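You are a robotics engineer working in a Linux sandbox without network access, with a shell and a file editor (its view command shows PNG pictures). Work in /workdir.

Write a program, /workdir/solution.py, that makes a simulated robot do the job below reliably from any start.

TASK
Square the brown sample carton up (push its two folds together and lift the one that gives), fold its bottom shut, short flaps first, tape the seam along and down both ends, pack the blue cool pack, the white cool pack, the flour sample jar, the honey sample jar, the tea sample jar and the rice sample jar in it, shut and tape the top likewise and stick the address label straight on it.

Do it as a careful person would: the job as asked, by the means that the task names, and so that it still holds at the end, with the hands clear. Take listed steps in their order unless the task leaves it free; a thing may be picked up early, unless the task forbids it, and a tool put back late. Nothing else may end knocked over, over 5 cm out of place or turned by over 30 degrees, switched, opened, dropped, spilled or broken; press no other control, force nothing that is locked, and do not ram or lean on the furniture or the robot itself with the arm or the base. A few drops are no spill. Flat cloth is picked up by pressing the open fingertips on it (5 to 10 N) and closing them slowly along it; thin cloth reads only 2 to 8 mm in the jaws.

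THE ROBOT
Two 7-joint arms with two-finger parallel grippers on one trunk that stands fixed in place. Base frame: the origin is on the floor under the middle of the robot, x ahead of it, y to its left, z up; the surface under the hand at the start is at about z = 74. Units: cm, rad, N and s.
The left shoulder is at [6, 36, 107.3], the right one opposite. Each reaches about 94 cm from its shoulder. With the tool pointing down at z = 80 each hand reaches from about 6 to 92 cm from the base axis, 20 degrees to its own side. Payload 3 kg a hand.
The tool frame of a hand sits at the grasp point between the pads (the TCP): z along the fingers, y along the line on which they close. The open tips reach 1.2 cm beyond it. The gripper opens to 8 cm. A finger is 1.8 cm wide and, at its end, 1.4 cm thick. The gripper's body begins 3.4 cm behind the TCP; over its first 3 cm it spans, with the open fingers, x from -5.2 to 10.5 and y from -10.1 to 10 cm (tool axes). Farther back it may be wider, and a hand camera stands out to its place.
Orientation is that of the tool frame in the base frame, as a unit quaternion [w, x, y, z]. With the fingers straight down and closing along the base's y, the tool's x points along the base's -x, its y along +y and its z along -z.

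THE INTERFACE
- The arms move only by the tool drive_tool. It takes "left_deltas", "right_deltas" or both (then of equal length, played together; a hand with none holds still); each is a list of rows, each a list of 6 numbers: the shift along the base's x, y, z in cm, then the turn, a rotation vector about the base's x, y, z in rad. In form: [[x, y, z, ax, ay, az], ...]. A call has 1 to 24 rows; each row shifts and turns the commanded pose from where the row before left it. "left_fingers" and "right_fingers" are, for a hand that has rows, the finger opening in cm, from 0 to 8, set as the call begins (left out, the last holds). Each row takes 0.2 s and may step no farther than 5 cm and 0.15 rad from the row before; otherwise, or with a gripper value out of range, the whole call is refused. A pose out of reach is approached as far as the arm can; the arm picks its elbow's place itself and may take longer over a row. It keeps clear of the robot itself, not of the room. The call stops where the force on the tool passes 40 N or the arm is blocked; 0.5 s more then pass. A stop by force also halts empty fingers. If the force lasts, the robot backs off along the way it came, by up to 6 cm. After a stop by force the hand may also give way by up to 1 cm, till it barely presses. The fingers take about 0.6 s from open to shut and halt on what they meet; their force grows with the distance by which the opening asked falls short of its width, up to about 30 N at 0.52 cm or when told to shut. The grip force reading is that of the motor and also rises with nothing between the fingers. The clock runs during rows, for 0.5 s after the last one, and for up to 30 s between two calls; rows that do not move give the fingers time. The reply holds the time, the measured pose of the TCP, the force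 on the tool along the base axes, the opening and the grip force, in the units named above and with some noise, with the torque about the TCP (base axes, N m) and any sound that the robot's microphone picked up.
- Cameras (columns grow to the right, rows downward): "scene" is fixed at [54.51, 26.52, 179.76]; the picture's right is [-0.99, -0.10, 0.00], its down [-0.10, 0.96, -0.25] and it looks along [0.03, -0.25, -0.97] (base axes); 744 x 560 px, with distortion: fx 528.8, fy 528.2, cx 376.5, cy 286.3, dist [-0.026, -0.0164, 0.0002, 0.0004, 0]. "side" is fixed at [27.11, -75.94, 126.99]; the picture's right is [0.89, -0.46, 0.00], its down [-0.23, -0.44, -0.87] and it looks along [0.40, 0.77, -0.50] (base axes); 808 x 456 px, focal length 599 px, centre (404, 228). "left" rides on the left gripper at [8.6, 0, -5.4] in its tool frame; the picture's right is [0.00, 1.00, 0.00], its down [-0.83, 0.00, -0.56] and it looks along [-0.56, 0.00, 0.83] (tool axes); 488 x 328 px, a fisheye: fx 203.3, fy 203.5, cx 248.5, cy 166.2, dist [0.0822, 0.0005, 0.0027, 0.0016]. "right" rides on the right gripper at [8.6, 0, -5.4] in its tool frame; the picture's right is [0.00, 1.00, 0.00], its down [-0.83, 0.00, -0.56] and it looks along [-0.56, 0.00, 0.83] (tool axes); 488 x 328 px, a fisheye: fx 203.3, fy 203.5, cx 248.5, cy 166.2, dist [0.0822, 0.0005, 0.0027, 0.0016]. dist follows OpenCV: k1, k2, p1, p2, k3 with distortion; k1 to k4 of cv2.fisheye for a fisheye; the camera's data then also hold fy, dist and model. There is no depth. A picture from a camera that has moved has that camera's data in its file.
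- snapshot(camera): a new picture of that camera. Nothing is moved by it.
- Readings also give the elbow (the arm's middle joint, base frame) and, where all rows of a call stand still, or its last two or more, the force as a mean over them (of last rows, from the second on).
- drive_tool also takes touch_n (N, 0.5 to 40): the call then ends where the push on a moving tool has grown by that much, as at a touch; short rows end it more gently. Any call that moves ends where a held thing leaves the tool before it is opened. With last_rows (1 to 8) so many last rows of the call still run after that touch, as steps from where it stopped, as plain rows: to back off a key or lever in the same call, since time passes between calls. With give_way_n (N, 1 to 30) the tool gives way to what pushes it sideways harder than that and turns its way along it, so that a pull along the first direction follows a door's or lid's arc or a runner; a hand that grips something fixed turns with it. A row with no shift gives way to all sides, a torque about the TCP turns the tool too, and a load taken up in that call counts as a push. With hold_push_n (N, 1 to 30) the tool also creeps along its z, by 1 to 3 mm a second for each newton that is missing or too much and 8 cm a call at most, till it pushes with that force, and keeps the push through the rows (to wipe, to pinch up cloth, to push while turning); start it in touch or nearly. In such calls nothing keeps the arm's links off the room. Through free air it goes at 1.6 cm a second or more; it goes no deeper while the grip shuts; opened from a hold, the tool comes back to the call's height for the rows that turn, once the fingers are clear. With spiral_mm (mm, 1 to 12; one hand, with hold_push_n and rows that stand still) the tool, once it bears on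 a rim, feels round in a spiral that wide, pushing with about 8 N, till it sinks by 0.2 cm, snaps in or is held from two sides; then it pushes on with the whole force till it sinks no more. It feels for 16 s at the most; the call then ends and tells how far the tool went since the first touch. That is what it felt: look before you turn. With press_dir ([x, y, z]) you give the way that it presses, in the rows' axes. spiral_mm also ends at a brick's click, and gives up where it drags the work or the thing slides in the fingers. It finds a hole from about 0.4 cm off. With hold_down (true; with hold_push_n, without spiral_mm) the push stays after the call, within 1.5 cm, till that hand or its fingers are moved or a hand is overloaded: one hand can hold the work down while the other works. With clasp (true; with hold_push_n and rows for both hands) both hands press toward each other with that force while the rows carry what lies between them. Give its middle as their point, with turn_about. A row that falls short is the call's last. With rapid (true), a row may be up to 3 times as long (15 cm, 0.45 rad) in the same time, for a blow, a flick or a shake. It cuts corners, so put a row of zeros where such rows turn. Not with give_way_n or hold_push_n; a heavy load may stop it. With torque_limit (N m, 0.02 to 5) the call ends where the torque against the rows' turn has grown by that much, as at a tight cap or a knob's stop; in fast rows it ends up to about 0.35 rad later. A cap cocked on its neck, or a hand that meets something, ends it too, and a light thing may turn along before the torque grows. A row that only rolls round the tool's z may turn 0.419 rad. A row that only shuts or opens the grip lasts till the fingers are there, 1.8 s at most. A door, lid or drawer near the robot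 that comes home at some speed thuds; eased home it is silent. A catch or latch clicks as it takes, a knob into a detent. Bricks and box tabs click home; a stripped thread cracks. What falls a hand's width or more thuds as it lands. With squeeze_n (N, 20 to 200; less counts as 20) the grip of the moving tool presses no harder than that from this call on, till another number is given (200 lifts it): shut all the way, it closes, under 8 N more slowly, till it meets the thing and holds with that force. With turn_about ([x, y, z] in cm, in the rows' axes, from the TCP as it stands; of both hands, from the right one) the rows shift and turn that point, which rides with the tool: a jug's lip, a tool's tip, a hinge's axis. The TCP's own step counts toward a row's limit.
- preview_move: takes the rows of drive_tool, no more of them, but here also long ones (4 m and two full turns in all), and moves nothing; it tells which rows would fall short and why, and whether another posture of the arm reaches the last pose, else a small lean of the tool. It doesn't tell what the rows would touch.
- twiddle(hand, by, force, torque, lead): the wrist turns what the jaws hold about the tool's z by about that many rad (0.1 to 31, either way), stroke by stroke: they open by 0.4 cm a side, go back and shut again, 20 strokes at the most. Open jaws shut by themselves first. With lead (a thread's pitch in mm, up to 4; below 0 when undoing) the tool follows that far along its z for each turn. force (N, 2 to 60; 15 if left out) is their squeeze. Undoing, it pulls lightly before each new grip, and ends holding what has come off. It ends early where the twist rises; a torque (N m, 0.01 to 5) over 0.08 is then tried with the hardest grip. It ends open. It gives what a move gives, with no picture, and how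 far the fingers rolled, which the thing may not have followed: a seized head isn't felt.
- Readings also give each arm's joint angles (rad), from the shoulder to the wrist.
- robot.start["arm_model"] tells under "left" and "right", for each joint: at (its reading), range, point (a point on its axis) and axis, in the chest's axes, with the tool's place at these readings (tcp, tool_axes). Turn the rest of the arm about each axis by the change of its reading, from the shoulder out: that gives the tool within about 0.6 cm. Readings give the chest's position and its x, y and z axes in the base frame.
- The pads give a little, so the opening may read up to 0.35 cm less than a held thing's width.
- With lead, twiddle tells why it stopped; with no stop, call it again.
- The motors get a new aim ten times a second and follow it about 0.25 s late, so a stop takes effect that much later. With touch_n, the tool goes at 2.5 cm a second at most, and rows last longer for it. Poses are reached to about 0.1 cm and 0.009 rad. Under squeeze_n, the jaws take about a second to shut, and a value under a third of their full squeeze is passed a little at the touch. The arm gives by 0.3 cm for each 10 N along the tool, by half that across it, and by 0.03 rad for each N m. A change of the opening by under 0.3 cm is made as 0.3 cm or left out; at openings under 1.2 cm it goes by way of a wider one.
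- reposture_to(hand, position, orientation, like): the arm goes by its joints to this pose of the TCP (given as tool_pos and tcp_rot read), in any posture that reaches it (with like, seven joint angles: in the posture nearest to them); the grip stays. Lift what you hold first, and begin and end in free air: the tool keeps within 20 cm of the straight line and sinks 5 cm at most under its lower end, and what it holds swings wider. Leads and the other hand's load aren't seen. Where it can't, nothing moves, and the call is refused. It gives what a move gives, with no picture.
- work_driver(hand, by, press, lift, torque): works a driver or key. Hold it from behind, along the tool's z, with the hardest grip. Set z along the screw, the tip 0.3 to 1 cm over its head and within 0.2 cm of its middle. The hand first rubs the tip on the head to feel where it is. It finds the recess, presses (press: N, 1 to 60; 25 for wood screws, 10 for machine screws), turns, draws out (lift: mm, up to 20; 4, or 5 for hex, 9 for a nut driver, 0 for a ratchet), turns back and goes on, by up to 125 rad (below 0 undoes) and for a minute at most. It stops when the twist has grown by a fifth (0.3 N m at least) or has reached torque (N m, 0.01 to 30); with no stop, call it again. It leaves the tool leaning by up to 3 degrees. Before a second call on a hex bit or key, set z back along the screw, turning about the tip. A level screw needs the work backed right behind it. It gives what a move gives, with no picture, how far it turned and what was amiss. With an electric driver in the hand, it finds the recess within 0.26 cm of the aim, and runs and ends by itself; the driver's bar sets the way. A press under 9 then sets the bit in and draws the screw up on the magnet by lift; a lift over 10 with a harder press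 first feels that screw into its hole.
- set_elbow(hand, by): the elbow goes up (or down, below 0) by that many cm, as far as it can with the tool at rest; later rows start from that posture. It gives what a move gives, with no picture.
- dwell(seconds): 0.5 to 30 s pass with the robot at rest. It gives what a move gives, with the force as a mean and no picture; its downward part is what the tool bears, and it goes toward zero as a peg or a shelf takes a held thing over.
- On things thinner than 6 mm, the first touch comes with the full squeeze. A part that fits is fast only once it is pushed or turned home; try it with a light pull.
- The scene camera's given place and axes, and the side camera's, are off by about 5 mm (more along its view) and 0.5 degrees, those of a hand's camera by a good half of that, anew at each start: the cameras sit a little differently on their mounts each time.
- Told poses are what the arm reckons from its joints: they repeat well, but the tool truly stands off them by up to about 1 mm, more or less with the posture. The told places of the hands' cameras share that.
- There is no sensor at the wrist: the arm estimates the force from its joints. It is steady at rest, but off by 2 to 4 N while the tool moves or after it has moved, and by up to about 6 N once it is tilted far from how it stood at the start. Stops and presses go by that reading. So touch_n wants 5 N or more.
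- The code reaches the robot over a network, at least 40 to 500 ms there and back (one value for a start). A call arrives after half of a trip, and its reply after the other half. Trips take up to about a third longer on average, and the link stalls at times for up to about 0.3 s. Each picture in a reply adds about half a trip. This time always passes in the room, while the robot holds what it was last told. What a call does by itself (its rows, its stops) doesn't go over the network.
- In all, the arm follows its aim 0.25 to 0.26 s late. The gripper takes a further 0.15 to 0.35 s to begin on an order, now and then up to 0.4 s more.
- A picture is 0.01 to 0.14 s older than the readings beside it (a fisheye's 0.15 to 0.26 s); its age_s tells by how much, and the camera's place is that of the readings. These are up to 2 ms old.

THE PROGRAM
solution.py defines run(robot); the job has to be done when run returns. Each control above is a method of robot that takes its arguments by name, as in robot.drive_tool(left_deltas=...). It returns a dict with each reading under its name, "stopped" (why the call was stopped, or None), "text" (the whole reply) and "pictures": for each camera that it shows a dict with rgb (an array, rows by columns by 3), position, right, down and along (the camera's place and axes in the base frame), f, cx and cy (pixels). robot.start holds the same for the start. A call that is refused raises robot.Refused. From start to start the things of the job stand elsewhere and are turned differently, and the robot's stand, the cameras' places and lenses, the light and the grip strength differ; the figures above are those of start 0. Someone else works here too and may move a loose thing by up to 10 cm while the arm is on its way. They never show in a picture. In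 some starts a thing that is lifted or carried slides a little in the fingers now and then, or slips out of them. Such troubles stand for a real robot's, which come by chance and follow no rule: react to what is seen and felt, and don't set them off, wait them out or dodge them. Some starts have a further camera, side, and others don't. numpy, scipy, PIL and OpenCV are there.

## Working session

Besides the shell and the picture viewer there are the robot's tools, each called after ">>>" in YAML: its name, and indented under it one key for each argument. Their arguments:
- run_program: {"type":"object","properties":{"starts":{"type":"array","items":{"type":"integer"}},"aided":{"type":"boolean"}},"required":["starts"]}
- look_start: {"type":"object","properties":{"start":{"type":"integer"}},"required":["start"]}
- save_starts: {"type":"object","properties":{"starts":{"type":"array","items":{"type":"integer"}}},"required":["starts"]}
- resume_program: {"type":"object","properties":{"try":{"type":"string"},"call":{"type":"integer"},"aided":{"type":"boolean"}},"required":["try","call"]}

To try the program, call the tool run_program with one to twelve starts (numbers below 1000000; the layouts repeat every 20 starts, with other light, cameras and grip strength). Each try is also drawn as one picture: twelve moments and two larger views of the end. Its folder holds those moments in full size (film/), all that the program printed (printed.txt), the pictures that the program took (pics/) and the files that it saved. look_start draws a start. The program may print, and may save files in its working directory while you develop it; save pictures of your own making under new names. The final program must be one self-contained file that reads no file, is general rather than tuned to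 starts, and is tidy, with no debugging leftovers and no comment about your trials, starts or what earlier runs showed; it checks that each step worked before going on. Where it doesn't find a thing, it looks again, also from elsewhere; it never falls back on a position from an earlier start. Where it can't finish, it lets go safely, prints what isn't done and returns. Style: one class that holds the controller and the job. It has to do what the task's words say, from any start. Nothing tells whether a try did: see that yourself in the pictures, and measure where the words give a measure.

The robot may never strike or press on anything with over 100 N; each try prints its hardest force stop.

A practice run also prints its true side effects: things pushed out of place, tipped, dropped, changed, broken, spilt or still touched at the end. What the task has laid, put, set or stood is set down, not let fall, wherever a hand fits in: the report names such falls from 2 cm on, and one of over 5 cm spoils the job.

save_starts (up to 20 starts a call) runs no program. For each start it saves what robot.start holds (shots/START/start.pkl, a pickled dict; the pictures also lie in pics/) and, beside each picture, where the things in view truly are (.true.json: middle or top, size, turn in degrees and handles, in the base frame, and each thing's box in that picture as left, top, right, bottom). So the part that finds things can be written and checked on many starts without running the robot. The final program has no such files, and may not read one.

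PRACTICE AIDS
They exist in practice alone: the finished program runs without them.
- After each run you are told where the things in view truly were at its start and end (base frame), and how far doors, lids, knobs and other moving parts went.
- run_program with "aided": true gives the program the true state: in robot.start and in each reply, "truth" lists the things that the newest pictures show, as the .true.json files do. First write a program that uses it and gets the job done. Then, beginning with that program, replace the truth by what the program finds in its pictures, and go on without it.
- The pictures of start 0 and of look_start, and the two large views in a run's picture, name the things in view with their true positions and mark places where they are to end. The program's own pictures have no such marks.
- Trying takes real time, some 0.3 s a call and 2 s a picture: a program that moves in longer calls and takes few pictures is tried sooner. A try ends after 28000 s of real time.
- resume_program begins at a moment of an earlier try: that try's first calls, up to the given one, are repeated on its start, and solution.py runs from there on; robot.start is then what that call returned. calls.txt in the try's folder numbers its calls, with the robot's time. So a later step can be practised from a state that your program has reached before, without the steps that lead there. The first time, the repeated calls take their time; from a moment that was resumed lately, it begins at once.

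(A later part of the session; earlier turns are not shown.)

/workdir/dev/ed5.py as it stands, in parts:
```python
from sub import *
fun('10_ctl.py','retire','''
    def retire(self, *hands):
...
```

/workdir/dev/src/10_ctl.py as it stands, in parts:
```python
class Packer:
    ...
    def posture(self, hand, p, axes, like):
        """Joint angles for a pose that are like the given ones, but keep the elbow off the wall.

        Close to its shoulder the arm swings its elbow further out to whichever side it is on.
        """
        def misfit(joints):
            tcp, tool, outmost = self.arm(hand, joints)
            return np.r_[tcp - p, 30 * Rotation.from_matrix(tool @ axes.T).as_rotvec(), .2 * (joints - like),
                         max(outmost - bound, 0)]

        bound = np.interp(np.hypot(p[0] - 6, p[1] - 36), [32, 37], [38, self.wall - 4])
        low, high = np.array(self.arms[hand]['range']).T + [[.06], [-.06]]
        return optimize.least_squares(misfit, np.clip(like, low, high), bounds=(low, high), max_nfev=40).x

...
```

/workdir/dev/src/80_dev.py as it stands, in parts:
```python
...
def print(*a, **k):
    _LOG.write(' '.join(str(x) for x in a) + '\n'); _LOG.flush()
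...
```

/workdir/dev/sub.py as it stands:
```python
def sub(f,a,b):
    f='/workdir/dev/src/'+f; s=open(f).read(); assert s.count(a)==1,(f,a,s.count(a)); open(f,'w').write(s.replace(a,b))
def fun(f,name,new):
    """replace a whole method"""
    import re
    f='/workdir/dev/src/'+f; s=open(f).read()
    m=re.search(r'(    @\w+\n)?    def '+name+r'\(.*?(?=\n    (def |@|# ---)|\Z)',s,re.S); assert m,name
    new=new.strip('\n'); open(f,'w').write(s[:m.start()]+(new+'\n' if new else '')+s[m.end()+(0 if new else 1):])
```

```bash
cd /workdir; ls; ls shots | head -30; cat dev/x10.py; cat dev/lay.py | head -40
```

```text
__pycache__
dev
pics
runs
shots
solution.py
start0
v
0
1
10
11
12
13
14
15
16
17
18
19
2
3
4
5
6
7
8
9
class Dev2(Dev):
    def run(self):
        self.base=0; self.wall=54; self.stage='x'
        def gap(): return round(54-self.arm('left',np.array(self.now['left_joint angles']))[2],1)
        for x,y in ((35.5,30),(33,38),(30,15),(43,42)):
            h=bearing(vec(x-6,y-36))
            for rel in (0,40,80,120,160,220,280):
                g=[]
                try:
                    self.carry('left',vec(x,y,106),h+rel); g.append(gap())
                    for z in (95,86,78,78,78,86,96,106):
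                        self.go('left',(vec(x,y,z),None),(None,None),(None,None)); g.append(gap())
                        if g[-1]<-1: break
                except Trouble as e: g.append(str(e)[:40])
                print('RES',x,y,rel,[float(v) if not isinstance(v,str) else v for v in g],np.round(self.now['left_joint angles'],1))
def run(robot): Dev2(robot).run()
import pickle,sys,numpy as np,cv2
from cam import *
ims=[]
for i in range(int(sys.argv[1]),int(sys.argv[2])):
    st=pickle.load(open(f'/workdir/shots/{i}/start.pkl','rb')); c=st['pictures']['scene']
    res=.3; im=ortho(c,(105,60,74),(0,-1,0),(-1,0,0),int(145/res),int(95/res),res).copy()
    for x in range(20,101,20): cv2.line(im,(0,int((105-x)/res)),(im.shape[1],int((105-x)/res)),(0,255,255),1); cv2.putText(im,str(x),(0,int((105-x)/res)-2),0,.4,(0,0,255),1)
    for y in range(-80,61,20): cv2.line(im,(int((60-y)/res),0),(int((60-y)/res),im.shape[0]),(0,255,255) if y else (255,0,0),1)
    cv2.putText(im,str(i),(25,20),0,.7,(255,0,0),2); ims.append(im)
while len(ims)%4: ims.append(0*ims[0])
save('/workdir/v/a.png',np.vstack([np.hstack(ims[k:k+4]) for k in range(0,len(ims),4)]))
```

```bash
cd /workdir; cat > /tmp/q.py <<'E'
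import json,glob,numpy as np
rows=[]
for i in range(20):
    T={}
    for f in glob.glob(f'/workdir/shots/{i}/pics/*scene*.true.json'):
        d=json.load(open(f)); d=d if isinstance(d,list) else d.get('things',d)
        for t in d: T[t['name']]=t
    o=[]
    for n,t in T.items():
        if 'jar' in n or 'pack' in n:
            c=t['centre']; o.append((round(float(np.hypot(c[0]-6,c[1]-36))),round(c[0]),round(c[1]),n[0]))
    print(i,sorted(o))
E
python3 /tmp/q.py
```

```text
0 [(53, 57, 22, 'b'), (55, 48, 0, 'f'), (55, 61, 39, 'h'), (61, 65, 20, 'r'), (61, 66, 30, 'w'), (64, 64, 9, 't')]
1 [(32, 37, 26, 'b'), (42, 38, 10, 'f'), (44, 50, 38, 'r'), (45, 47, 18, 't'), (51, 50, 10, 'h'), (57, 63, 28, 'w')]
2 [(44, 44, 13, 'f'), (46, 50, 22, 'b'), (46, 52, 37, 'h'), (60, 61, 13, 'r'), (62, 68, 32, 'w'), (79, 79, 5, 't')]
3 [(31, 37, 36, 'r'), (33, 38, 26, 'b'), (41, 42, 15, 'h'), (46, 42, 7, 'f'), (51, 56, 30, 'w'), (52, 51, 10, 't')]
4 [(37, 42, 41, 'h'), (40, 45, 25, 'b'), (47, 44, 8, 'f'), (52, 57, 25, 'r'), (53, 55, 16, 't'), (53, 58, 39, 'w')]
5 [(38, 43, 29, 'b'), (46, 44, 10, 'f'), (52, 52, 10, 't'), (54, 60, 39, 'w'), (55, 60, 24, 'r'), (68, 73, 26, 'h')]
6 [(30, 33, 22, 'r'), (30, 35, 30, 'w'), (33, 29, 12, 't'), (40, 29, 3, 'f'), (48, 54, 32, 'b'), (49, 45, 6, 'h')]
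7 [(42, 48, 34, 't'), (49, 54, 27, 'b'), (54, 52, 7, 'f'), (59, 63, 21, 'h'), (61, 67, 32, 'w'), (74, 74, 7, 'r')]
8 [(41, 47, 32, 't'), (46, 48, 18, 'b'), (48, 53, 40, 'r'), (50, 56, 32, 'w'), (56, 59, 20, 'h'), (65, 71, 33, 'f')]
9 [(40, 45, 26, 'r'), (40, 46, 36, 'b'), (43, 45, 18, 'h'), (50, 48, 10, 'f'), (51, 57, 37, 'w'), (57, 57, 10, 't')]
10 [(36, 42, 32, 'b'), (37, 41, 24, 'h'), (38, 38, 15, 'f'), (46, 38, 3, 't'), (52, 58, 38, 'w'), (54, 58, 23, 'r')]
11 [(38, 39, 16, 'h'), (40, 45, 40, 'b'), (44, 35, 4, 'f'), (46, 50, 21, 'r'), (49, 48, 12, 't'), (56, 62, 34, 'w')]
12 [(47, 51, 22, 'b'), (50, 56, 34, 'h'), (51, 51, 12, 'f'), (57, 62, 25, 'r'), (62, 62, 8, 't'), (62, 68, 32, 'w')]
13 [(30, 36, 37, 'b'), (32, 36, 25, 'r'), (36, 35, 14, 'h'), (42, 48, 32, 'w'), (44, 45, 16, 'f'), (50, 54, 20, 't')]
14 [(33, 37, 26, 'b'), (37, 42, 40, 'r'), (41, 35, 7, 'f'), (44, 45, 17, 't'), (47, 52, 25, 'h'), (52, 58, 35, 'w')]
15 [(47, 53, 31, 'h'), (48, 53, 42, 't'), (55, 56, 13, 'b'), (56, 61, 26, 'r'), (56, 62, 34, 'f'), (71, 77, 39, 'w')]
16 [(36, 39, 23, 'f'), (38, 44, 32, 'b'), (44, 50, 41, 'h'), (48, 54, 31, 't'), (54, 58, 21, 'r'), (63, 69, 33, 'w')]
17 [(44, 50, 30, 'b'), (53, 56, 19, 'h'), (54, 52, 8, 'f'), (54, 60, 42, 'r'), (60, 66, 27, 'w'), (64, 66, 14, 't')]
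18 [(35, 40, 44, 'f'), (36, 41, 30, 'h'), (39, 41, 18, 'r'), (46, 52, 30, 't'), (51, 56, 45, 'b'), (61, 66, 39, 'w')]
19 [(34, 40, 36, 'r'), (39, 37, 12, 'h'), (47, 53, 36, 'b'), (50, 50, 12, 'w'), (55, 60, 27, 't'), (68, 67, 6, 'f')]
```

```bash
cd /workdir/dev; cp -r src src_ctx11; python3 - <<'E'
from sub import *
sub('10_ctl.py','[32, 37], [38, self.wall - 4]','[28, 29.5], [38, self.wall - 4]')
E
grep -n "29.5" src/10_ctl.py; ./b notruth budget=1300
```

```text
142:        bound = np.interp(np.hypot(p[0] - 6, p[1] - 36), [28, 29.5], [38, self.wall - 4])
```

>>> run_program:
  starts: [100,101,102,103,105,106,107,108,111,117,110,104]
  aided: true

```text
start 100: the program ran to its end; ended at 1405 s after 740 calls; force stops 0; side effects: none; picture: runs/068_start100/film.png
truly, at the start (base frame, cm): brown sample carton middle [64.1, -9.6, 74.2], turned -91.0 degrees; blue cool pack middle [57.0, 22.4, 75.2], turned 174.0 degrees; brown sample carton inside top [59.6, -9.5, 82.8], turned -91.0 degrees; white cool pack middle [66.5, 29.7, 75.2], turned -96.0 degrees; flour sample jar middle [47.8, 0.5, 76.0], turned 0.0 degrees; honey sample jar middle [60.6, 39.3, 76.0], turned -96.0 degrees; tea sample jar middle [63.7, 9.2, 76.0], turned -168.0 degrees; rice sample jar middle [65.0, 20.2, 76.0], turned 169.0 degrees; address label middle [79.0, 12.3, 81.5], turned -68.0 degrees; brown sample carton back wall middle [63.9, -26.6, 75.2], turned to 178.0 degrees (shut 90.0, open 0.0); brown sample carton back bottom flap middle [54.5, -26.4, 75.2], turned to 0.0 degrees (shut 90.0, open 0.0); brown sample carton left wall middle [64.1, -6.1, 74.9], turned to 2.0 degrees (shut 90.0, open 0.0); brown sample carton front bottom flap middle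 [54.7, -9.5, 74.2], turned to 0.0 degrees (shut 90.0, open 0.0); brown sample carton right wall middle [63.8, -30.1, 74.5], turned to 2.0 degrees (shut 90.0, open 0.0); brown sample carton left bottom flap middle [55.1, -6.0, 74.9], turned to 0.0 degrees (shut 90.0, open 0.0); brown sample carton back top flap middle [73.3, -26.7, 75.2], turned to 0.0 degrees (shut 90.0, open 0.0)
truly, at the end (base frame, cm): brown sample carton middle [55.8, -12.0, 79.2], turned 20.0 degrees; address label middle [79.0, 12.3, 81.5], turned -68.0 degrees; brown sample carton left top flap middle [51.5, -22.8, 83.9], turned to 89.9 degrees (shut 90.0, open 0.0); brown sample carton back top flap middle [60.5, -24.2, 84.3], turned to 90.1 degrees (shut 90.0, open 0.0); brown sample carton left wall middle [47.4, -24.3, 79.2], turned to 89.2 degrees (shut 90.0, open 0.0); brown sample carton back wall middle [62.0, -28.2, 79.2], turned to 90.8 degrees (shut 90.0, open 0.0); brown sample carton front top flap middle [57.3, -16.1, 84.3], turned to 90.2 degrees (shut 90.0, open 0.0); brown sample carton right top flap middle [66.3, -17.5, 83.9], turned to 89.9 degrees (shut 90.0, open 0.0); red tape gun middle [74.0, -55.9, 76.9], turned -9.0 degrees
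truly, parts that move: brown sample carton back wall turns from 90 (shut) to 0 (open) degrees: 178 at the start, 45 to 178 on the way, 90.8 at the end; brown sample carton back bottom flap turns from 90 (shut) to 0 (open) degrees: 0 at the start, 0 to 90.3 on the way, 90 at the end; brown sample carton left wall turns from 90 (shut) to 0 (open) degrees: 2 at the start, 2 to 135 on the way, 89.2 at the end; brown sample carton front bottom flap turns from 90 (shut) to 0 (open) degrees: 0 at the start, 0 to 90.3 on the way, 90 at the end; brown sample carton right wall turns from 90 (shut) to 0 (open) degrees: 2 at the start, 2 to 135 on the way, 89.2 at the end; brown sample carton left bottom flap turns from 90 (shut) to 0 (open) degrees: 0 at the start, 0 to 146 on the way, 89.7 at the end; brown sample carton back top flap turns from 90 (shut) to 0 (open) degrees: 0 at the start, -6.6 to 90.3 on the way, 90.1 at the end; brown sample carton right bottom flap turns from 90 (shut) to 0 (open) degrees: -0 at the start, -0 to 145.9 on the way, 89.7 at the end

start 101: the program ran to its end; ended at 1301 s after 679 calls; force stops 0; side effects: none; picture: runs/068_start101/film.png
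truly, at the start (base frame, cm): brown sample carton middle [51.8, -9.5, 74.2], turned -62.0 degrees; blue cool pack middle [36.6, 25.6, 75.2], turned -78.0 degrees; brown sample carton inside top [47.9, -11.6, 82.8], turned -62.0 degrees; white cool pack middle [62.6, 28.0, 75.2], turned 106.0 degrees; flour sample jar middle [38.1, 9.5, 76.0], turned -96.0 degrees; honey sample jar middle [49.8, 10.3, 76.0], turned -83.0 degrees; tea sample jar middle [47.4, 18.5, 76.0], turned 71.0 degrees; rice sample jar middle [49.5, 37.9, 76.0], turned 170.0 degrees; address label middle [63.0, 12.1, 81.5], turned -98.0 degrees; brown sample carton left wall middle [50.2, -6.4, 74.9], turned to 2.0 degrees (shut 90.0, open 0.0); brown sample carton left bottom flap middle [42.2, -10.7, 74.9], turned to 0.0 degrees (shut 90.0, open 0.0); brown sample carton left top flap middle [58.1, -2.1, 74.9], turned to 0.0 degrees (shut 90.0, open 0.0); brown sample carton front bottom flap middle [43.6, -14.0, 74.2], turned to 0.0 degrees (shut 90.0, open 0.0); brown sample carton front top flap middle [60.1, -5.1, 74.2], turned to 0.0 degrees (shut 90.0, open 0.0); brown sample carton back wall middle [59.9, -24.5, 75.2], turned to 178.0 degrees (shut 90.0, open 0.0); brown sample carton back bottom flap middle [51.6, -28.9, 75.2], turned to 0.0 degrees (shut 90.0, open 0.0)
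truly, at the end (base frame, cm): brown sample carton middle [54.2, -12.0, 79.2], turned 21.0 degrees; address label middle [56.1, -16.1, 84.5], turned -70.0 degrees; red tape gun middle [57.2, -56.1, 76.9], turned 17.0 degrees; brown sample carton left top flap middle [49.9, -22.9, 83.9], turned to 89.9 degrees (shut 90.0, open 0.0); brown sample carton back top flap middle [58.8, -24.2, 84.3], turned to 89.8 degrees (shut 90.0, open 0.0); brown sample carton back wall middle [60.3, -28.3, 79.2], turned to 90.0 degrees (shut 90.0, open 0.0); brown sample carton left wall middle [45.8, -24.5, 79.2], turned to 90.0 degrees (shut 90.0, open 0.0); label feeder middle [65.6, 11.7, 77.7], turned -98.0 degrees; brown sample carton front top flap middle [55.7, -16.1, 84.3], turned to 90.1 degrees (shut 90.0, open 0.0); brown sample carton right top flap middle [64.6, -17.4, 83.9], turned to 89.9 degrees (shut 90.0, open 0.0)
truly, parts that move: brown sample carton left wall turns from 90 (shut) to 0 (open) degrees: 2 at the start, 2 to 134.2 on the way, 90 at the end; brown sample carton left bottom flap turns from 90 (shut) to 0 (open) degrees: 0 at the start, 0 to 142.7 on the way, 89.7 at the end; brown sample carton left top flap turns from 90 (shut) to 0 (open) degrees: 0 at the start, -1.5 to 114.7 on the way, 89.9 at the end; brown sample carton front bottom flap turns from 90 (shut) to 0 (open) degrees: 0 at the start, 0 to 90.3 on the way, 90 at the end; brown sample carton front top flap turns from 90 (shut) to 0 (open) degrees: 0 at the start, -0.9 to 90.3 on the way, 90.1 at the end; brown sample carton back wall turns from 90 (shut) to 0 (open) degrees: 178 at the start, 45.8 to 178 on the way, 90 at the end; brown sample carton back bottom flap turns from 90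 (shut) to 0 (open) degrees: 0 at the start, 0 to 90.3 on the way, 90 at the end; brown sample carton right bottom flap turns from 90 (shut) to 0 (open) degrees: -0 at the start, -0 to 147.3 on the way, 89.7 at the end

start 102: the program ran to its end; ended at 1388 s after 650 calls; force stops 0; side effects: none; picture: runs/068_start102/film.png
truly, at the start (base frame, cm): brown sample carton middle [52.5, -5.7, 74.2], turned -88.0 degrees; blue cool pack middle [50.2, 21.9, 75.2], turned -26.0 degrees; brown sample carton inside top [48.0, -5.8, 82.8], turned -88.0 degrees; white cool pack middle [68.3, 32.2, 75.2], turned 154.0 degrees; flour sample jar middle [43.7, 13.0, 76.0], turned -93.0 degrees; honey sample jar middle [52.4, 36.8, 76.0], turned -82.0 degrees; tea sample jar middle [78.6, 5.1, 76.0], turned -75.0 degrees; rice sample jar middle [61.1, 12.6, 76.0], turned 64.0 degrees; address label middle [75.0, 18.3, 81.5], turned -89.0 degrees; brown sample carton left wall middle [52.3, -2.2, 74.9], turned to 2.0 degrees (shut 90.0, open 0.0); brown sample carton left top flap middle [61.3, -1.8, 74.9], turned to 0.0 degrees (shut 90.0, open 0.0); brown sample carton front top flap middle [61.8, -5.3, 74.2], turned to 0.0 degrees (shut 90.0, open 0.0); brown sample carton back wall middle [53.1, -22.6, 75.2], turned to 178.0 degrees (shut 90.0, open 0.0); brown sample carton back top flap middle [62.4, -22.3, 75.2], turned to 0.0 degrees (shut 90.0, open 0.0); brown sample carton left bottom flap middle [43.3, -2.5, 74.9], turned to 0.0 degrees (shut 90.0, open 0.0); brown sample carton front bottom flap middle [43.1, -6.0, 74.2], turned to 0.0 degrees (shut 90.0, open 0.0)
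truly, at the end (base frame, cm): brown sample carton middle [54.2, -11.9, 79.2], turned 20.0 degrees; address label middle [56.4, -15.7, 84.5], turned -70.0 degrees; brown sample carton left top flap middle [49.9, -22.8, 83.9], turned to 89.7 degrees (shut 90.0, open 0.0); brown sample carton back top flap middle [58.8, -24.2, 84.3], turned to 89.6 degrees (shut 90.0, open 0.0); brown sample carton back wall middle [60.3, -28.2, 79.2], turned to 90.1 degrees (shut 90.0, open 0.0); brown sample carton left wall middle [45.8, -24.3, 79.2], turned to 89.9 degrees (shut 90.0, open 0.0); red tape gun middle [64.6, -55.2, 76.9], turned -7.0 degrees; brown sample carton front top flap middle [55.7, -16.0, 84.3], turned to 90.0 degrees (shut 90.0, open 0.0); brown sample carton right top flap middle [64.6, -17.4, 83.9], turned to 89.7 degrees (shut 90.0, open 0.0)
truly, parts that move: brown sample carton left wall turns from 90 (shut) to 0 (open) degrees: 2 at the start, 2 to 135 on the way, 89.9 at the end; brown sample carton left top flap turns from 90 (shut) to 0 (open) degrees: 0 at the start, -1.5 to 116.2 on the way, 89.7 at the end; brown sample carton front top flap turns from 90 (shut) to 0 (open) degrees: 0 at the start, -0.7 to 90.3 on the way, 90 at the end; brown sample carton back wall turns from 90 (shut) to 0 (open) degrees: 178 at the start, 45 to 178 on the way, 90.1 at the end; brown sample carton back top flap turns from 90 (shut) to 0 (open) degrees: 0 at the start, -6.1 to 90.3 on the way, 89.6 at the end; brown sample carton left bottom flap turns from 90 (shut) to 0 (open) degrees: 0 at the start, 0 to 144.7 on the way, 89.7 at the end; brown sample carton front bottom flap turns from 90 (shut) to 0 (open) degrees: 0 at the start, 0 to 90.3 on the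 way, 90 at the end; brown sample carton right bottom flap turns from 90 (shut) to 0 (open) degrees: -0 at the start, -0 to 147.8 on the way, 89.7 at the end

start 103: the program ran to its end; ended at 1501 s after 731 calls; force stops 0; side effects: none; picture: runs/068_start103/film.png
truly, at the start (base frame, cm): brown sample carton middle [51.5, -12.4, 74.2], turned -85.0 degrees; blue cool pack middle [37.8, 26.5, 75.2], turned -98.0 degrees; brown sample carton inside top [47.1, -12.7, 82.8], turned -85.0 degrees; white cool pack middle [56.4, 29.9, 75.2], turned -107.0 degrees; flour sample jar middle [41.9, 7.2, 76.0], turned -112.0 degrees; honey sample jar middle [41.5, 15.2, 76.0], turned 114.0 degrees; tea sample jar middle [50.7, 9.7, 76.0], turned -150.0 degrees; rice sample jar middle [37.0, 36.2, 76.0], turned 87.0 degrees; address label middle [61.5, 14.2, 81.5], turned -95.0 degrees; label feeder middle [64.1, 14.0, 77.7], turned -95.0 degrees; brown sample carton front top flap middle [60.8, -11.6, 74.2], turned to 0.0 degrees (shut 90.0, open 0.0); brown sample carton back top flap middle [62.2, -28.5, 75.2], turned to 0.0 degrees (shut 90.0, open 0.0); brown sample carton left top flap middle [60.2, -8.1, 74.9], turned to 0.0 degrees (shut 90.0, open 0.0); leaflet middle [93.4, -16.0, 87.3], turned -95.0 degrees; brown sample carton back wall middle [52.9, -29.3, 75.2], turned to 178.0 degrees (shut 90.0, open 0.0); brown sample carton left wall middle [51.2, -8.9, 74.9], turned to 2.0 degrees (shut 90.0, open 0.0)
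truly, at the end (base frame, cm): brown sample carton middle [54.1, -12.1, 79.2], turned 21.0 degrees; address label middle [55.8, -16.0, 84.5], turned -70.0 degrees; red tape gun middle [58.4, -50.6, 76.9], turned 32.0 degrees; brown sample carton left top flap middle [49.9, -22.9, 83.9], turned to 89.9 degrees (shut 90.0, open 0.0); brown sample carton back top flap middle [58.8, -24.2, 84.3], turned to 89.8 degrees (shut 90.0, open 0.0); brown sample carton back wall middle [60.3, -28.3, 79.2], turned to 90.3 degrees (shut 90.0, open 0.0); brown sample carton left wall middle [45.8, -24.5, 79.2], turned to 89.7 degrees (shut 90.0, open 0.0); label feeder middle [64.1, 14.0, 77.7], turned -95.0 degrees; brown sample carton front top flap middle [55.7, -16.1, 84.3], turned to 90.1 degrees (shut 90.0, open 0.0); brown sample carton right top flap middle [64.6, -17.4, 83.9], turned to 89.9 degrees (shut 90.0, open 0.0); brown sample carton back bottom flap middle [58.8, -24.2, 74.2], turned to 90.0 degrees (shut 90.0, open 0.0)
truly, parts that move: brown sample carton front top flap turns from 90 (shut) to 0 (open) degrees: 0 at the start, -0.5 to 90.3 on the way, 90.1 at the end; brown sample carton back top flap turns from 90 (shut) to 0 (open) degrees: 0 at the start, -6.3 to 90.3 on the way, 89.8 at the end; brown sample carton left top flap turns from 90 (shut) to 0 (open) degrees: 0 at the start, -1.5 to 117.4 on the way, 89.9 at the end; brown sample carton back wall turns from 90 (shut) to 0 (open) degrees: 178 at the start, 47.1 to 178 on the way, 90.3 at the end; brown sample carton left wall turns from 90 (shut) to 0 (open) degrees: 2 at the start, 2 to 132.9 on the way, 89.7 at the end; brown sample carton right bottom flap turns from 90 (shut) to 0 (open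) degrees: -0 at the start, -0 to 147.6 on the way, 89.7 at the end; brown sample carton right wall turns from 90 (shut) to 0 (open) degrees: 2 at the start, 2 to 132.9 on the way, 89.7 at the end; brown sample carton back bottom flap turns from 90 (shut) to 0 (open) degrees: 0 at the start, 0 to 90.3 on the way, 90 at the end

start 105: the program ran to its end; ended at 1444 s after 746 calls; force stops 0; side effects: none; picture: runs/068_start105/film.png
truly, at the start (base frame, cm): brown sample carton middle [62.2, -9.3, 74.2], turned -99.0 degrees; blue cool pack middle [43.1, 29.0, 75.2], turned 154.0 degrees; brown sample carton inside top [57.8, -8.6, 82.8], turned -99.0 degrees; white cool pack middle [59.5, 38.8, 75.2], turned 142.0 degrees; flour sample jar middle [43.6, 9.7, 76.0], turned -117.0 degrees; honey sample jar middle [73.2, 26.4, 76.0], turned -91.0 degrees; tea sample jar middle [51.5, 10.1, 76.0], turned 105.0 degrees; rice sample jar middle [60.0, 23.6, 76.0], turned -81.0 degrees; address label middle [67.8, 15.6, 81.5], turned -90.0 degrees; brown sample carton left wall middle [62.8, -5.8, 74.9], turned to 2.0 degrees (shut 90.0, open 0.0); brown sample carton left bottom flap middle [53.9, -4.4, 74.9], turned to 0.0 degrees (shut 90.0, open 0.0); brown sample carton front bottom flap middle [52.9, -7.8, 74.2], turned to 0.0 degrees (shut 90.0, open 0.0); brown sample carton back wall middle [59.5, -26.1, 75.2], turned to 178.0 degrees (shut 90.0, open 0.0); brown sample carton back bottom flap middle [50.2, -24.6, 75.2], turned to 0.0 degrees (shut 90.0, open 0.0); brown sample carton left top flap middle [71.6, -7.3, 74.9], turned to 0.0 degrees (shut 90.0, open 0.0); brown sample carton front top flap middle [71.5, -10.8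, 74.2], turned to 0.0 degrees (shut 90.0, open 0.0)
truly, at the end (base frame, cm): brown sample carton middle [54.9, -11.8, 79.2], turned 20.0 degrees; address label middle [56.2, -15.9, 84.5], turned -70.0 degrees; red tape gun middle [53.0, -57.3, 76.9], turned 7.0 degrees; brown sample carton left top flap middle [50.6, -22.7, 83.9], turned to 89.8 degrees (shut 90.0, open 0.0); brown sample carton back top flap middle [59.5, -24.0, 84.3], turned to 89.8 degrees (shut 90.0, open 0.0); brown sample carton back wall middle [61.0, -28.1, 79.2], turned to 90.2 degrees (shut 90.0, open 0.0); brown sample carton left wall middle [46.6, -24.2, 79.2], turned to 89.8 degrees (shut 90.0, open 0.0); label feeder middle [70.4, 15.6, 77.7], turned -90.0 degrees; brown sample carton front top flap middle [56.4, -15.9, 84.3], turned to 90.1 degrees (shut 90.0, open 0.0); brown sample carton right top flap middle [65.4, -17.2, 83.9], turned to 89.8 degrees (shut 90.0, open 0.0)
truly, parts that move: brown sample carton left wall turns from 90 (shut) to 0 (open) degrees: 2 at the start, 2 to 128.8 on the way, 89.8 at the end; brown sample carton left bottom flap turns from 90 (shut) to 0 (open) degrees: 0 at the start, 0 to 142.2 on the way, 89.7 at the end; brown sample carton front bottom flap turns from 90 (shut) to 0 (open) degrees: 0 at the start, 0 to 90.3 on the way, 90 at the end; brown sample carton back wall turns from 90 (shut) to 0 (open) degrees: 178 at the start, 46.9 to 178 on the way, 90.2 at the end; brown sample carton back bottom flap turns from 90 (shut) to 0 (open) degrees: 0 at the start, 0 to 90.3 on the way, 90 at the end; brown sample carton left top flap turns from 90 (shut) to 0 (open) degrees: 0 at the start, -1.5 to 119.1 on the way, 89.8 at the end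; brown sample carton front top flap turns from 90 (shut) to 0 (open) degrees: 0 at the start, -0.7 to 90.3 on the way, 90.1 at the end; brown sample carton right bottom flap turns from 90 (shut) to 0 (open) degrees: -0 at the start, -0.1 to 148.5 on the way, 89.7 at the end

start 106: the program ran to its end; ended at 1325 s after 625 calls; force stops 0; side effects: none; picture: runs/068_start106/film.png
truly, at the start (base frame, cm): brown sample carton middle [43.0, -12.3, 74.2], turned -84.0 degrees; blue cool pack middle [53.6, 31.8, 75.2], turned -148.0 degrees; brown sample carton inside top [38.6, -12.7, 82.8], turned -84.0 degrees; white cool pack middle [35.4, 30.0, 75.2], turned -103.0 degrees; flour sample jar middle [29.1, 2.9, 76.0], turned 32.0 degrees; honey sample jar middle [44.6, 6.3, 76.0], turned -131.0 degrees; tea sample jar middle [28.9, 12.4, 76.0], turned 73.0 degrees; rice sample jar middle [32.7, 22.1, 76.0], turned 178.0 degrees; address label middle [56.3, 14.7, 81.5], turned -92.0 degrees; leaflet middle [77.1, -18.9, 87.3], turned -98.0 degrees; brown sample carton back top flap middle [54.1, -28.2, 75.2], turned to 0.0 degrees (shut 90.0, open 0.0); label feeder middle [58.9, 14.6, 77.7], turned -92.0 degrees; brown sample carton right top flap middle [54.1, -31.7, 74.5], turned to -0.0 degrees (shut 90.0, open 0.0); brown sample carton front top flap middle [52.4, -11.3, 74.2], turned to 0.0 degrees (shut 90.0, open 0.0); brown sample carton left top flap middle [51.6, -7.8, 74.9], turned to 0.0 degrees (shut 90.0, open 0.0); brown sample carton back wall middle [44.8, -29.2, 75.2], turned to 178.0 degrees (shut 90.0, open 0.0)
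truly, at the end (base frame, cm): brown sample carton middle [46.3, -4.5, 79.2], turned 20.0 degrees; address label middle [48.3, -8.8, 84.5], turned -69.0 degrees; red tape gun middle [48.0, -53.5, 76.9], turned -4.0 degrees; label feeder middle [58.9, 14.6, 77.7], turned -92.0 degrees; brown sample carton back top flap middle [50.7, -16.8, 84.3], turned to 89.8 degrees (shut 90.0, open 0.0); brown sample carton back wall middle [52.2, -20.8, 79.2], turned to 89.7 degrees (shut 90.0, open 0.0); brown sample carton left top flap middle [41.9, -15.4, 83.9], turned to 89.8 degrees (shut 90.0, open 0.0); brown sample carton front top flap middle [47.8, -8.5, 84.3], turned to 90.1 degrees (shut 90.0, open 0.0); brown sample carton left wall middle [37.8, -16.8, 79.2], turned to 90.3 degrees (shut 90.0, open 0.0)
truly, parts that move: brown sample carton back top flap turns from 90 (shut) to 0 (open) degrees: 0 at the start, -6.2 to 90.3 on the way, 89.8 at the end; brown sample carton right top flap turns from 90 (shut) to 0 (open) degrees: -0 at the start, -1.4 to 115.6 on the way, 89.8 at the end; brown sample carton front top flap turns from 90 (shut) to 0 (open) degrees: 0 at the start, -0.2 to 90.3 on the way, 90.1 at the end; brown sample carton left top flap turns from 90 (shut) to 0 (open) degrees: 0 at the start, -1.4 to 117.1 on the way, 89.8 at the end; brown sample carton back wall turns from 90 (shut) to 0 (open) degrees: 178 at the start, 45 to 178 on the way, 89.7 at the end; brown sample carton right wall turns from 90 (shut) to 0 (open) degrees: 2 at the start, 2 to 135 on the way, 90.3 at the end; brown sample carton right bottom flap turns from 90 (shut) to 0 (open) degrees: -0 at the start, -0 to 146.4 on the way, 89.7 at the end; brown sample carton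 back bottom flap turns from 90 (shut) to 0 (open) degrees: 0 at the start, 0 to 90.3 on the way, 90 at the end

start 107: the program ran to its end; ended at 1224 s after 631 calls; force stops 0; side effects: none; picture: runs/068_start107/film.png
truly, at the start (base frame, cm): brown sample carton middle [64.0, -8.5, 74.2], turned -90.0 degrees; blue cool pack middle [54.0, 27.0, 75.2], turned -87.0 degrees; brown sample carton inside top [59.5, -8.5, 82.8], turned -90.0 degrees; white cool pack middle [67.1, 31.7, 75.2], turned -27.0 degrees; flour sample jar middle [52.2, 7.4, 76.0], turned 173.0 degrees; honey sample jar middle [63.2, 21.1, 76.0], turned -79.0 degrees; tea sample jar middle [47.6, 34.2, 76.0], turned -93.0 degrees; rice sample jar middle [74.1, 6.7, 76.0], turned 87.0 degrees; address label middle [77.0, 16.5, 81.5], turned -90.0 degrees; brown sample carton back wall middle [64.0, -25.5, 75.2], turned to 178.0 degrees (shut 90.0, open 0.0); brown sample carton back top flap middle [73.4, -25.5, 75.2], turned to 0.0 degrees (shut 90.0, open 0.0); brown sample carton left wall middle [64.0, -5.0, 74.9], turned to 2.0 degrees (shut 90.0, open 0.0); brown sample carton front top flap middle [73.4, -8.5, 74.2], turned to 0.0 degrees (shut 90.0, open 0.0); brown sample carton right wall middle [64.0, -29.0, 74.5], turned to 2.0 degrees (shut 90.0, open 0.0); brown sample carton left top flap middle [73.0, -5.0, 74.9], turned to 0.0 degrees (shut 90.0, open 0.0); brown sample carton back bottom flap middle [54.6, -25.5, 75.2], turned to 0.0 degrees (shut 90.0, open 0.0)
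truly, at the end (base frame, cm): brown sample carton middle [55.7, -12.0, 79.2], turned 20.0 degrees; address label middle [57.6, -16.0, 84.5], turned -70.0 degrees; brown sample carton left top flap middle [51.4, -22.8, 83.9], turned to 89.9 degrees (shut 90.0, open 0.0); brown sample carton back top flap middle [60.4, -24.1, 84.3], turned to 89.8 degrees (shut 90.0, open 0.0); brown sample carton left wall middle [47.4, -24.3, 79.2], turned to 89.3 degrees (shut 90.0, open 0.0); red tape gun middle [66.1, -52.0, 76.9], turned 8.0 degrees; brown sample carton back wall middle [61.9, -28.2, 79.2], turned to 90.7 degrees (shut 90.0, open 0.0); brown sample carton front top flap middle [57.2, -16.0, 84.3], turned to 90.1 degrees (shut 90.0, open 0.0); brown sample carton right top flap middle [66.2, -17.4, 83.9], turned to 89.9 degrees (shut 90.0, open 0.0)
truly, parts that move: brown sample carton back wall turns from 90 (shut) to 0 (open) degrees: 178 at the start, 45.5 to 178 on the way, 90.7 at the end; brown sample carton back top flap turns from 90 (shut) to 0 (open) degrees: 0 at the start, -7.8 to 90.3 on the way, 89.8 at the end; brown sample carton left wall turns from 90 (shut) to 0 (open) degrees: 2 at the start, 2 to 134.5 on the way, 89.3 at the end; brown sample carton front top flap turns from 90 (shut) to 0 (open) degrees: 0 at the start, -0.5 to 90.3 on the way, 90.1 at the end; brown sample carton right wall turns from 90 (shut) to 0 (open) degrees: 2 at the start, 2 to 134.5 on the way, 89.3 at the end; brown sample carton left top flap turns from 90 (shut) to 0 (open) degrees: 0 at the start, -1.5 to 117.2 on the way, 89.9 at the end; brown sample carton back bottom flap turns from 90 (shut) to 0 (open) degrees: 0 at the start, -0.1 to 90.3 on the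 way, 90 at the end; brown sample carton right bottom flap turns from 90 (shut) to 0 (open) degrees: -0 at the start, -0 to 147.5 on the way, 89.7 at the end

start 108: the program ran to its end; ended at 1268 s after 594 calls; force stops 0; side effects: none; picture: runs/068_start108/film.png
truly, at the start (base frame, cm): brown sample carton middle [56.0, -2.4, 74.2], turned -74.0 degrees; blue cool pack middle [47.9, 17.7, 75.2], turned 35.0 degrees; brown sample carton inside top [51.7, -3.6, 82.8], turned -74.0 degrees; white cool pack middle [56.0, 32.0, 75.2], turned -94.0 degrees; flour sample jar middle [71.2, 33.0, 76.0], turned -133.0 degrees; honey sample jar middle [59.3, 19.8, 76.0], turned 86.0 degrees; tea sample jar middle [47.0, 32.5, 76.0], turned 23.0 degrees; rice sample jar middle [53.3, 40.4, 76.0], turned -62.0 degrees; address label middle [71.5, 16.5, 81.5], turned -65.0 degrees; brown sample carton left bottom flap middle [46.3, -1.5, 74.9], turned to 0.0 degrees (shut 90.0, open 0.0); brown sample carton front bottom flap middle [46.9, -5.0, 74.2], turned to 0.0 degrees (shut 90.0, open 0.0); brown sample carton left wall middle [55.0, 1.0, 74.9], turned to 2.0 degrees (shut 90.0, open 0.0); brown sample carton back bottom flap middle [51.6, -21.3, 75.2], turned to 0.0 degrees (shut 90.0, open 0.0); brown sample carton left top flap middle [63.6, 3.4, 74.9], turned to 0.0 degrees (shut 90.0, open 0.0); brown sample carton back wall middle [60.6, -18.8, 75.2], turned to 178.0 degrees (shut 90.0, open 0.0); brown sample carton front top flap middle [65.0, 0.2, 74.2], turned to 0.0 degrees (shut 90.0, open 0.0)
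truly, at the end (base frame, cm): brown sample carton middle [54.0, -12.1, 79.2], turned 21.0 degrees; address label middle [56.2, -16.0, 84.5], turned -70.0 degrees; brown sample carton left top flap middle [49.8, -22.9, 83.9], turned to 89.9 degrees (shut 90.0, open 0.0); brown sample carton back top flap middle [58.8, -24.2, 84.3], turned to 89.8 degrees (shut 90.0, open 0.0); red tape gun middle [64.1, -41.9, 76.9], turned 31.0 degrees; brown sample carton back wall middle [60.4, -28.3, 79.2], turned to 91.1 degrees (shut 90.0, open 0.0); brown sample carton left wall middle [45.8, -24.5, 79.2], turned to 88.9 degrees (shut 90.0, open 0.0); brown sample carton front top flap middle [55.5, -16.2, 84.3], turned to 90.1 degrees (shut 90.0, open 0.0); label feeder middle [73.8, 17.6, 77.7], turned -65.0 degrees; brown sample carton right top flap middle [64.6, -17.5, 83.9], turned to 89.9 degrees (shut 90.0, open 0.0)
truly, parts that move: brown sample carton left bottom flap turns from 90 (shut) to 0 (open) degrees: 0 at the start, 0 to 144.4 on the way, 89.7 at the end; brown sample carton front bottom flap turns from 90 (shut) to 0 (open) degrees: 0 at the start, 0 to 90.3 on the way, 90 at the end; brown sample carton left wall turns from 90 (shut) to 0 (open) degrees: 2 at the start, 2 to 134.7 on the way, 88.9 at the end; brown sample carton back bottom flap turns from 90 (shut) to 0 (open) degrees: 0 at the start, 0 to 90.3 on the way, 90 at the end; brown sample carton left top flap turns from 90 (shut) to 0 (open) degrees: 0 at the start, -1.5 to 115.9 on the way, 89.9 at the end; brown sample carton back wall turns from 90 (shut) to 0 (open) degrees: 178 at the start, 45.3 to 178 on the way, 91.1 at the end; brown sample carton front top flap turns from 90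 (shut) to 0 (open) degrees: 0 at the start, -0.7 to 90.3 on the way, 90.1 at the end; brown sample carton right bottom flap turns from 90 (shut) to 0 (open) degrees: -0 at the start, -0 to 147.7 on the way, 89.7 at the end

start 111: the program ran to its end; ended at 1211 s after 633 calls; force stops 0; side effects: none; picture: runs/068_start111/film.png
truly, at the start (base frame, cm): brown sample carton middle [54.0, -6.9, 74.2], turned -89.0 degrees; blue cool pack middle [45.4, 40.4, 75.2], turned -150.0 degrees; brown sample carton inside top [49.5, -7.0, 82.8], turned -89.0 degrees; white cool pack middle [62.2, 34.3, 75.2], turned -65.0 degrees; flour sample jar middle [35.4, 3.8, 76.0], turned -161.0 degrees; honey sample jar middle [38.6, 15.9, 76.0], turned -65.0 degrees; tea sample jar middle [48.3, 11.7, 76.0], turned -144.0 degrees; rice sample jar middle [49.7, 21.3, 76.0], turned 166.0 degrees; address label middle [63.5, 20.4, 81.5], turned -88.0 degrees; brown sample carton left bottom flap middle [44.9, -3.6, 74.9], turned to 0.0 degrees (shut 90.0, open 0.0); brown sample carton left wall middle [53.9, -3.4, 74.9], turned to 2.0 degrees (shut 90.0, open 0.0); brown sample carton front bottom flap middle [44.6, -7.1, 74.2], turned to 0.0 degrees (shut 90.0, open 0.0); brown sample carton left top flap middle [62.9, -3.2, 74.9], turned to 0.0 degrees (shut 90.0, open 0.0); brown sample carton front top flap middle [63.4, -6.7, 74.2], turned to 0.0 degrees (shut 90.0, open 0.0); brown sample carton back bottom flap middle [45.0, -24.1, 75.2], turned to 0.0 degrees (shut 90.0, open 0.0); brown sample carton back wall middle [54.3, -23.9, 75.2], turned to 178.0 degrees (shut 90.0, open 0.0)
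truly, at the end (base frame, cm): brown sample carton middle [54.3, -12.1, 79.2], turned 20.0 degrees; address label middle [55.6, -16.0, 84.5], turned -70.0 degrees; red tape gun middle [58.9, -43.7, 76.9], turned 28.0 degrees; brown sample carton left top flap middle [49.9, -22.9, 83.9], turned to 89.9 degrees (shut 90.0, open 0.0); brown sample carton back top flap middle [58.9, -24.3, 84.3], turned to 89.8 degrees (shut 90.0, open 0.0); label feeder middle [66.1, 20.5, 77.7], turned -88.0 degrees; brown sample carton back wall middle [60.4, -28.4, 79.2], turned to 90.4 degrees (shut 90.0, open 0.0); brown sample carton left wall middle [45.9, -24.4, 79.2], turned to 89.6 degrees (shut 90.0, open 0.0); brown sample carton front top flap middle [55.8, -16.1, 84.3], turned to 90.1 degrees (shut 90.0, open 0.0); brown sample carton right top flap middle [64.7, -17.5, 83.9], turned to 89.9 degrees (shut 90.0, open 0.0)
truly, parts that move: brown sample carton left bottom flap turns from 90 (shut) to 0 (open) degrees: 0 at the start, 0 to 145.9 on the way, 89.7 at the end; brown sample carton left wall turns from 90 (shut) to 0 (open) degrees: 2 at the start, 2 to 134.2 on the way, 89.6 at the end; brown sample carton front bottom flap turns from 90 (shut) to 0 (open) degrees: 0 at the start, 0 to 90.3 on the way, 90 at the end; brown sample carton left top flap turns from 90 (shut) to 0 (open) degrees: 0 at the start, -1.5 to 116.3 on the way, 89.9 at the end; brown sample carton front top flap turns from 90 (shut) to 0 (open) degrees: 0 at the start, -0.5 to 90.3 on the way, 90.1 at the end; brown sample carton back bottom flap turns from 90 (shut) to 0 (open) degrees: 0 at the start, 0 to 90.3 on the way, 90 at the end; brown sample carton back wall turns from 90 (shut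) to 0 (open) degrees: 178 at the start, 45.8 to 178 on the way, 90.4 at the end; brown sample carton right bottom flap turns from 90 (shut) to 0 (open) degrees: -0 at the start, -0 to 146.1 on the way, 89.7 at the end

start 117: the program ran to its end; ended at 1388 s after 606 calls; force stops 0; side effects: none; picture: runs/068_start117/film.png
truly, at the start (base frame, cm): brown sample carton middle [57.7, -13.2, 74.2], turned -87.0 degrees; blue cool pack middle [49.9, 30.4, 75.2], turned -24.0 degrees; brown sample carton inside top [53.2, -13.5, 82.8], turned -87.0 degrees; white cool pack middle [65.6, 26.9, 75.2], turned 33.0 degrees; flour sample jar middle [51.7, 7.8, 76.0], turned 167.0 degrees; honey sample jar middle [56.2, 19.1, 76.0], turned -14.0 degrees; tea sample jar middle [65.9, 14.2, 76.0], turned 39.0 degrees; rice sample jar middle [60.0, 41.8, 76.0], turned 97.0 degrees; address label middle [76.7, 14.9, 81.5], turned -88.0 degrees; brown sample carton left bottom flap middle [48.5, -10.2, 74.9], turned to 0.0 degrees (shut 90.0, open 0.0); brown sample carton front bottom flap middle [48.3, -13.8, 74.2], turned to 0.0 degrees (shut 90.0, open 0.0); brown sample carton left wall middle [57.5, -9.7, 74.9], turned to 2.0 degrees (shut 90.0, open 0.0); brown sample carton left top flap middle [66.5, -9.1, 74.9], turned to 0.0 degrees (shut 90.0, open 0.0); brown sample carton front top flap middle [67.1, -12.6, 74.2], turned to 0.0 degrees (shut 90.0, open 0.0); brown sample carton back bottom flap middle [49.4, -30.7, 75.2], turned to 0.0 degrees (shut 90.0, open 0.0); brown sample carton back wall middle [58.7, -30.1, 75.2], turned to 178.0 degrees (shut 90.0, open 0.0)
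truly, at the end (base frame, cm): brown sample carton middle [54.1, -12.1, 79.2], turned 20.0 degrees; address label middle [56.1, -16.2, 84.5], turned -70.0 degrees; brown sample carton left top flap middle [49.8, -22.8, 83.9], turned to 89.8 degrees (shut 90.0, open 0.0); brown sample carton back top flap middle [58.8, -24.2, 84.3], turned to 89.7 degrees (shut 90.0, open 0.0); brown sample carton back wall middle [60.3, -28.3, 79.2], turned to 91.3 degrees (shut 90.0, open 0.0); brown sample carton left wall middle [45.7, -24.4, 79.2], turned to 88.7 degrees (shut 90.0, open 0.0); red tape gun middle [67.1, -51.0, 76.9], turned 12.0 degrees; brown sample carton front top flap middle [55.5, -16.2, 84.3], turned to 90.1 degrees (shut 90.0, open 0.0); brown sample carton right top flap middle [64.6, -17.6, 83.9], turned to 89.8 degrees (shut 90.0, open 0.0)
truly, parts that move: brown sample carton left bottom flap turns from 90 (shut) to 0 (open) degrees: 0 at the start, 0 to 144.6 on the way, 89.7 at the end; brown sample carton front bottom flap turns from 90 (shut) to 0 (open) degrees: 0 at the start, 0 to 90.3 on the way, 90 at the end; brown sample carton left wall turns from 90 (shut) to 0 (open) degrees: 2 at the start, 2 to 134.8 on the way, 88.7 at the end; brown sample carton left top flap turns from 90 (shut) to 0 (open) degrees: 0 at the start, -1.5 to 116.5 on the way, 89.8 at the end; brown sample carton front top flap turns from 90 (shut) to 0 (open) degrees: 0 at the start, -0.7 to 90.3 on the way, 90.1 at the end; brown sample carton back bottom flap turns from 90 (shut) to 0 (open) degrees: 0 at the start, 0 to 90.3 on the way, 90 at the end; brown sample carton back wall turns from 90 (shut) to 0 (open) degrees: 178 at the start, 45.2 to 178 on the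 way, 91.3 at the end; brown sample carton right bottom flap turns from 90 (shut) to 0 (open) degrees: -0 at the start, -0 to 147.6 on the way, 89.7 at the end

start 110: the program ran to its end; ended at 1212 s after 611 calls; force stops 0; side effects: none; picture: runs/068_start110/film.png
truly, at the start (base frame, cm): brown sample carton middle [61.0, -2.9, 74.2], turned -97.0 degrees; blue cool pack middle [42.1, 32.5, 75.2], turned 62.0 degrees; brown sample carton inside top [56.6, -2.3, 82.8], turned -97.0 degrees; white cool pack middle [57.5, 37.9, 75.2], turned 21.0 degrees; flour sample jar middle [38.2, 15.4, 76.0], turned -163.0 degrees; honey sample jar middle [41.3, 24.0, 76.0], turned 158.0 degrees; tea sample jar middle [38.4, 3.3, 76.0], turned 17.0 degrees; rice sample jar middle [58.4, 23.1, 76.0], turned -74.0 degrees; address label middle [67.0, 21.5, 81.5], turned -90.0 degrees; brown sample carton front bottom flap middle [51.7, -1.7, 74.2], turned to 0.0 degrees (shut 90.0, open 0.0); brown sample carton left bottom flap middle [52.5, 1.7, 74.9], turned to 0.0 degrees (shut 90.0, open 0.0); brown sample carton back bottom flap middle [49.6, -18.6, 75.2], turned to 0.0 degrees (shut 90.0, open 0.0); brown sample carton left wall middle [61.4, 0.6, 74.9], turned to 2.0 degrees (shut 90.0, open 0.0); brown sample carton right bottom flap middle [49.5, -22.1, 74.5], turned to -0.0 degrees (shut 90.0, open 0.0); brown sample carton back wall middle [58.9, -19.7, 75.2], turned to 178.0 degrees (shut 90.0, open 0.0); brown sample carton right wall middle [58.4, -23.2, 74.5], turned to 2.0 degrees (shut 90.0, open 0.0)
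truly, at the end (base frame, cm): brown sample carton middle [54.1, -11.9, 79.2], turned 20.0 degrees; address label middle [56.0, -16.0, 84.5], turned -70.0 degrees; red tape gun middle [55.6, -47.3, 76.9], turned 8.0 degrees; brown sample carton left top flap middle [49.7, -22.7, 83.9], turned to 89.8 degrees (shut 90.0, open 0.0); brown sample carton back top flap middle [58.7, -24.1, 84.3], turned to 89.8 degrees (shut 90.0, open 0.0); brown sample carton back wall middle [60.2, -28.2, 79.2], turned to 90.7 degrees (shut 90.0, open 0.0); brown sample carton left wall middle [45.7, -24.2, 79.2], turned to 89.3 degrees (shut 90.0, open 0.0); label feeder middle [69.6, 21.5, 77.7], turned -90.0 degrees; brown sample carton front top flap middle [55.5, -16.0, 84.3], turned to 90.1 degrees (shut 90.0, open 0.0); brown sample carton right top flap middle [64.5, -17.4, 83.9], turned to 89.8 degrees (shut 90.0, open 0.0); brown sample carton back bottom flap middle [58.7, -24.1, 74.2], turned to 90.0 degrees (shut 90.0, open 0.0)
truly, parts that move: brown sample carton front bottom flap turns from 90 (shut) to 0 (open) degrees: 0 at the start, 0 to 90.3 on the way, 90 at the end; brown sample carton left bottom flap turns from 90 (shut) to 0 (open) degrees: 0 at the start, 0 to 144.3 on the way, 89.7 at the end; brown sample carton back bottom flap turns from 90 (shut) to 0 (open) degrees: 0 at the start, 0 to 90.3 on the way, 90 at the end; brown sample carton left wall turns from 90 (shut) to 0 (open) degrees: 2 at the start, 2 to 129.2 on the way, 89.3 at the end; brown sample carton right bottom flap turns from 90 (shut) to 0 (open) degrees: -0 at the start, -0 to 148.7 on the way, 89.7 at the end; brown sample carton back wall turns from 90 (shut) to 0 (open) degrees: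 178 at the start, 47 to 178 on the way, 90.7 at the end; brown sample carton right wall turns from 90 (shut) to 0 (open) degrees: 2 at the start, 2 to 133 on the way, 89.3 at the end; brown sample carton right top flap turns from 90 (shut) to 0 (open) degrees: -0 at the start, -1.1 to 116.5 on the way, 89.8 at the end

start 104: the program ran to its end; ended at 1294 s after 617 calls; force stops 0; side effects: none; picture: runs/068_start104/film.png
truly, at the start (base frame, cm): brown sample carton middle [60.2, -4.5, 74.2], turned -111.0 degrees; blue cool pack middle [44.9, 25.4, 75.2], turned 62.0 degrees; brown sample carton inside top [56.0, -2.9, 82.8], turned -111.0 degrees; white cool pack middle [58.5, 39.0, 75.2], turned 32.0 degrees; flour sample jar middle [43.5, 8.2, 76.0], turned 131.0 degrees; honey sample jar middle [42.5, 41.1, 76.0], turned -32.0 degrees; tea sample jar middle [54.7, 15.8, 76.0], turned -158.0 degrees; rice sample jar middle [57.2, 25.0, 76.0], turned -59.0 degrees; address label middle [70.1, 21.8, 81.5], turned -89.0 degrees; brown sample carton left top flap middle [69.9, -4.5, 74.9], turned to 0.0 degrees (shut 90.0, open 0.0); leaflet middle [87.0, -9.5, 87.3], turned -108.0 degrees; brown sample carton left wall middle [61.5, -1.2, 74.9], turned to 2.0 degrees (shut 90.0, open 0.0); brown sample carton front top flap middle [68.9, -7.9, 74.2], turned to 0.0 degrees (shut 90.0, open 0.0); brown sample carton left bottom flap middle [53.1, 2.0, 74.9], turned to 0.0 degrees (shut 90.0, open 0.0); brown sample carton front bottom flap middle [51.5, -1.1, 74.2], turned to 0.0 degrees (shut 90.0, open 0.0); brown sample carton back top flap middle [62.8, -23.7, 75.2], turned to 0.0 degrees (shut 90.0, open 0.0)
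truly, at the end (base frame, cm): brown sample carton middle [53.2, -11.1, 79.2], turned 20.0 degrees; address label middle [54.5, -15.0, 84.5], turned -69.0 degrees; brown sample carton left top flap middle [48.9, -22.0, 83.9], turned to 89.8 degrees (shut 90.0, open 0.0); brown sample carton back top flap middle [57.8, -23.3, 84.3], turned to 89.8 degrees (shut 90.0, open 0.0); brown sample carton back wall middle [59.3, -27.4, 79.2], turned to 90.0 degrees (shut 90.0, open 0.0); red tape gun middle [67.0, -48.7, 76.9], turned 21.0 degrees; brown sample carton left wall middle [44.9, -23.5, 79.2], turned to 90.0 degrees (shut 90.0, open 0.0); label feeder middle [72.7, 21.9, 77.7], turned -89.0 degrees; brown sample carton front top flap middle [54.7, -15.1, 84.3], turned to 90.1 degrees (shut 90.0, open 0.0); brown sample carton right top flap middle [63.6, -16.5, 83.9], turned to 89.8 degrees (shut 90.0, open 0.0)
truly, parts that move: brown sample carton left top flap turns from 90 (shut) to 0 (open) degrees: 0 at the start, -1.5 to 117.7 on the way, 89.8 at the end; brown sample carton left wall turns from 90 (shut) to 0 (open) degrees: 2 at the start, 2 to 135 on the way, 90 at the end; brown sample carton front top flap turns from 90 (shut) to 0 (open) degrees: 0 at the start, -0.6 to 90.3 on the way, 90.1 at the end; brown sample carton left bottom flap turns from 90 (shut) to 0 (open) degrees: 0 at the start, 0 to 146.7 on the way, 89.7 at the end; brown sample carton front bottom flap turns from 90 (shut) to 0 (open) degrees: 0 at the start, 0 to 90.3 on the way, 90 at the end; brown sample carton back top flap turns from 90 (shut) to 0 (open) degrees: 0 at the start, -7 to 90.3 on the way, 89.8 at the end; brown sample carton right wall turns from 90 (shut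) to 0 (open) degrees: 2 at the start, 2 to 135 on the way, 90 at the end; brown sample carton right top flap turns from 90 (shut) to 0 (open) degrees: -0 at the start, -0.8 to 115.1 on the way, 89.8 at the end
```

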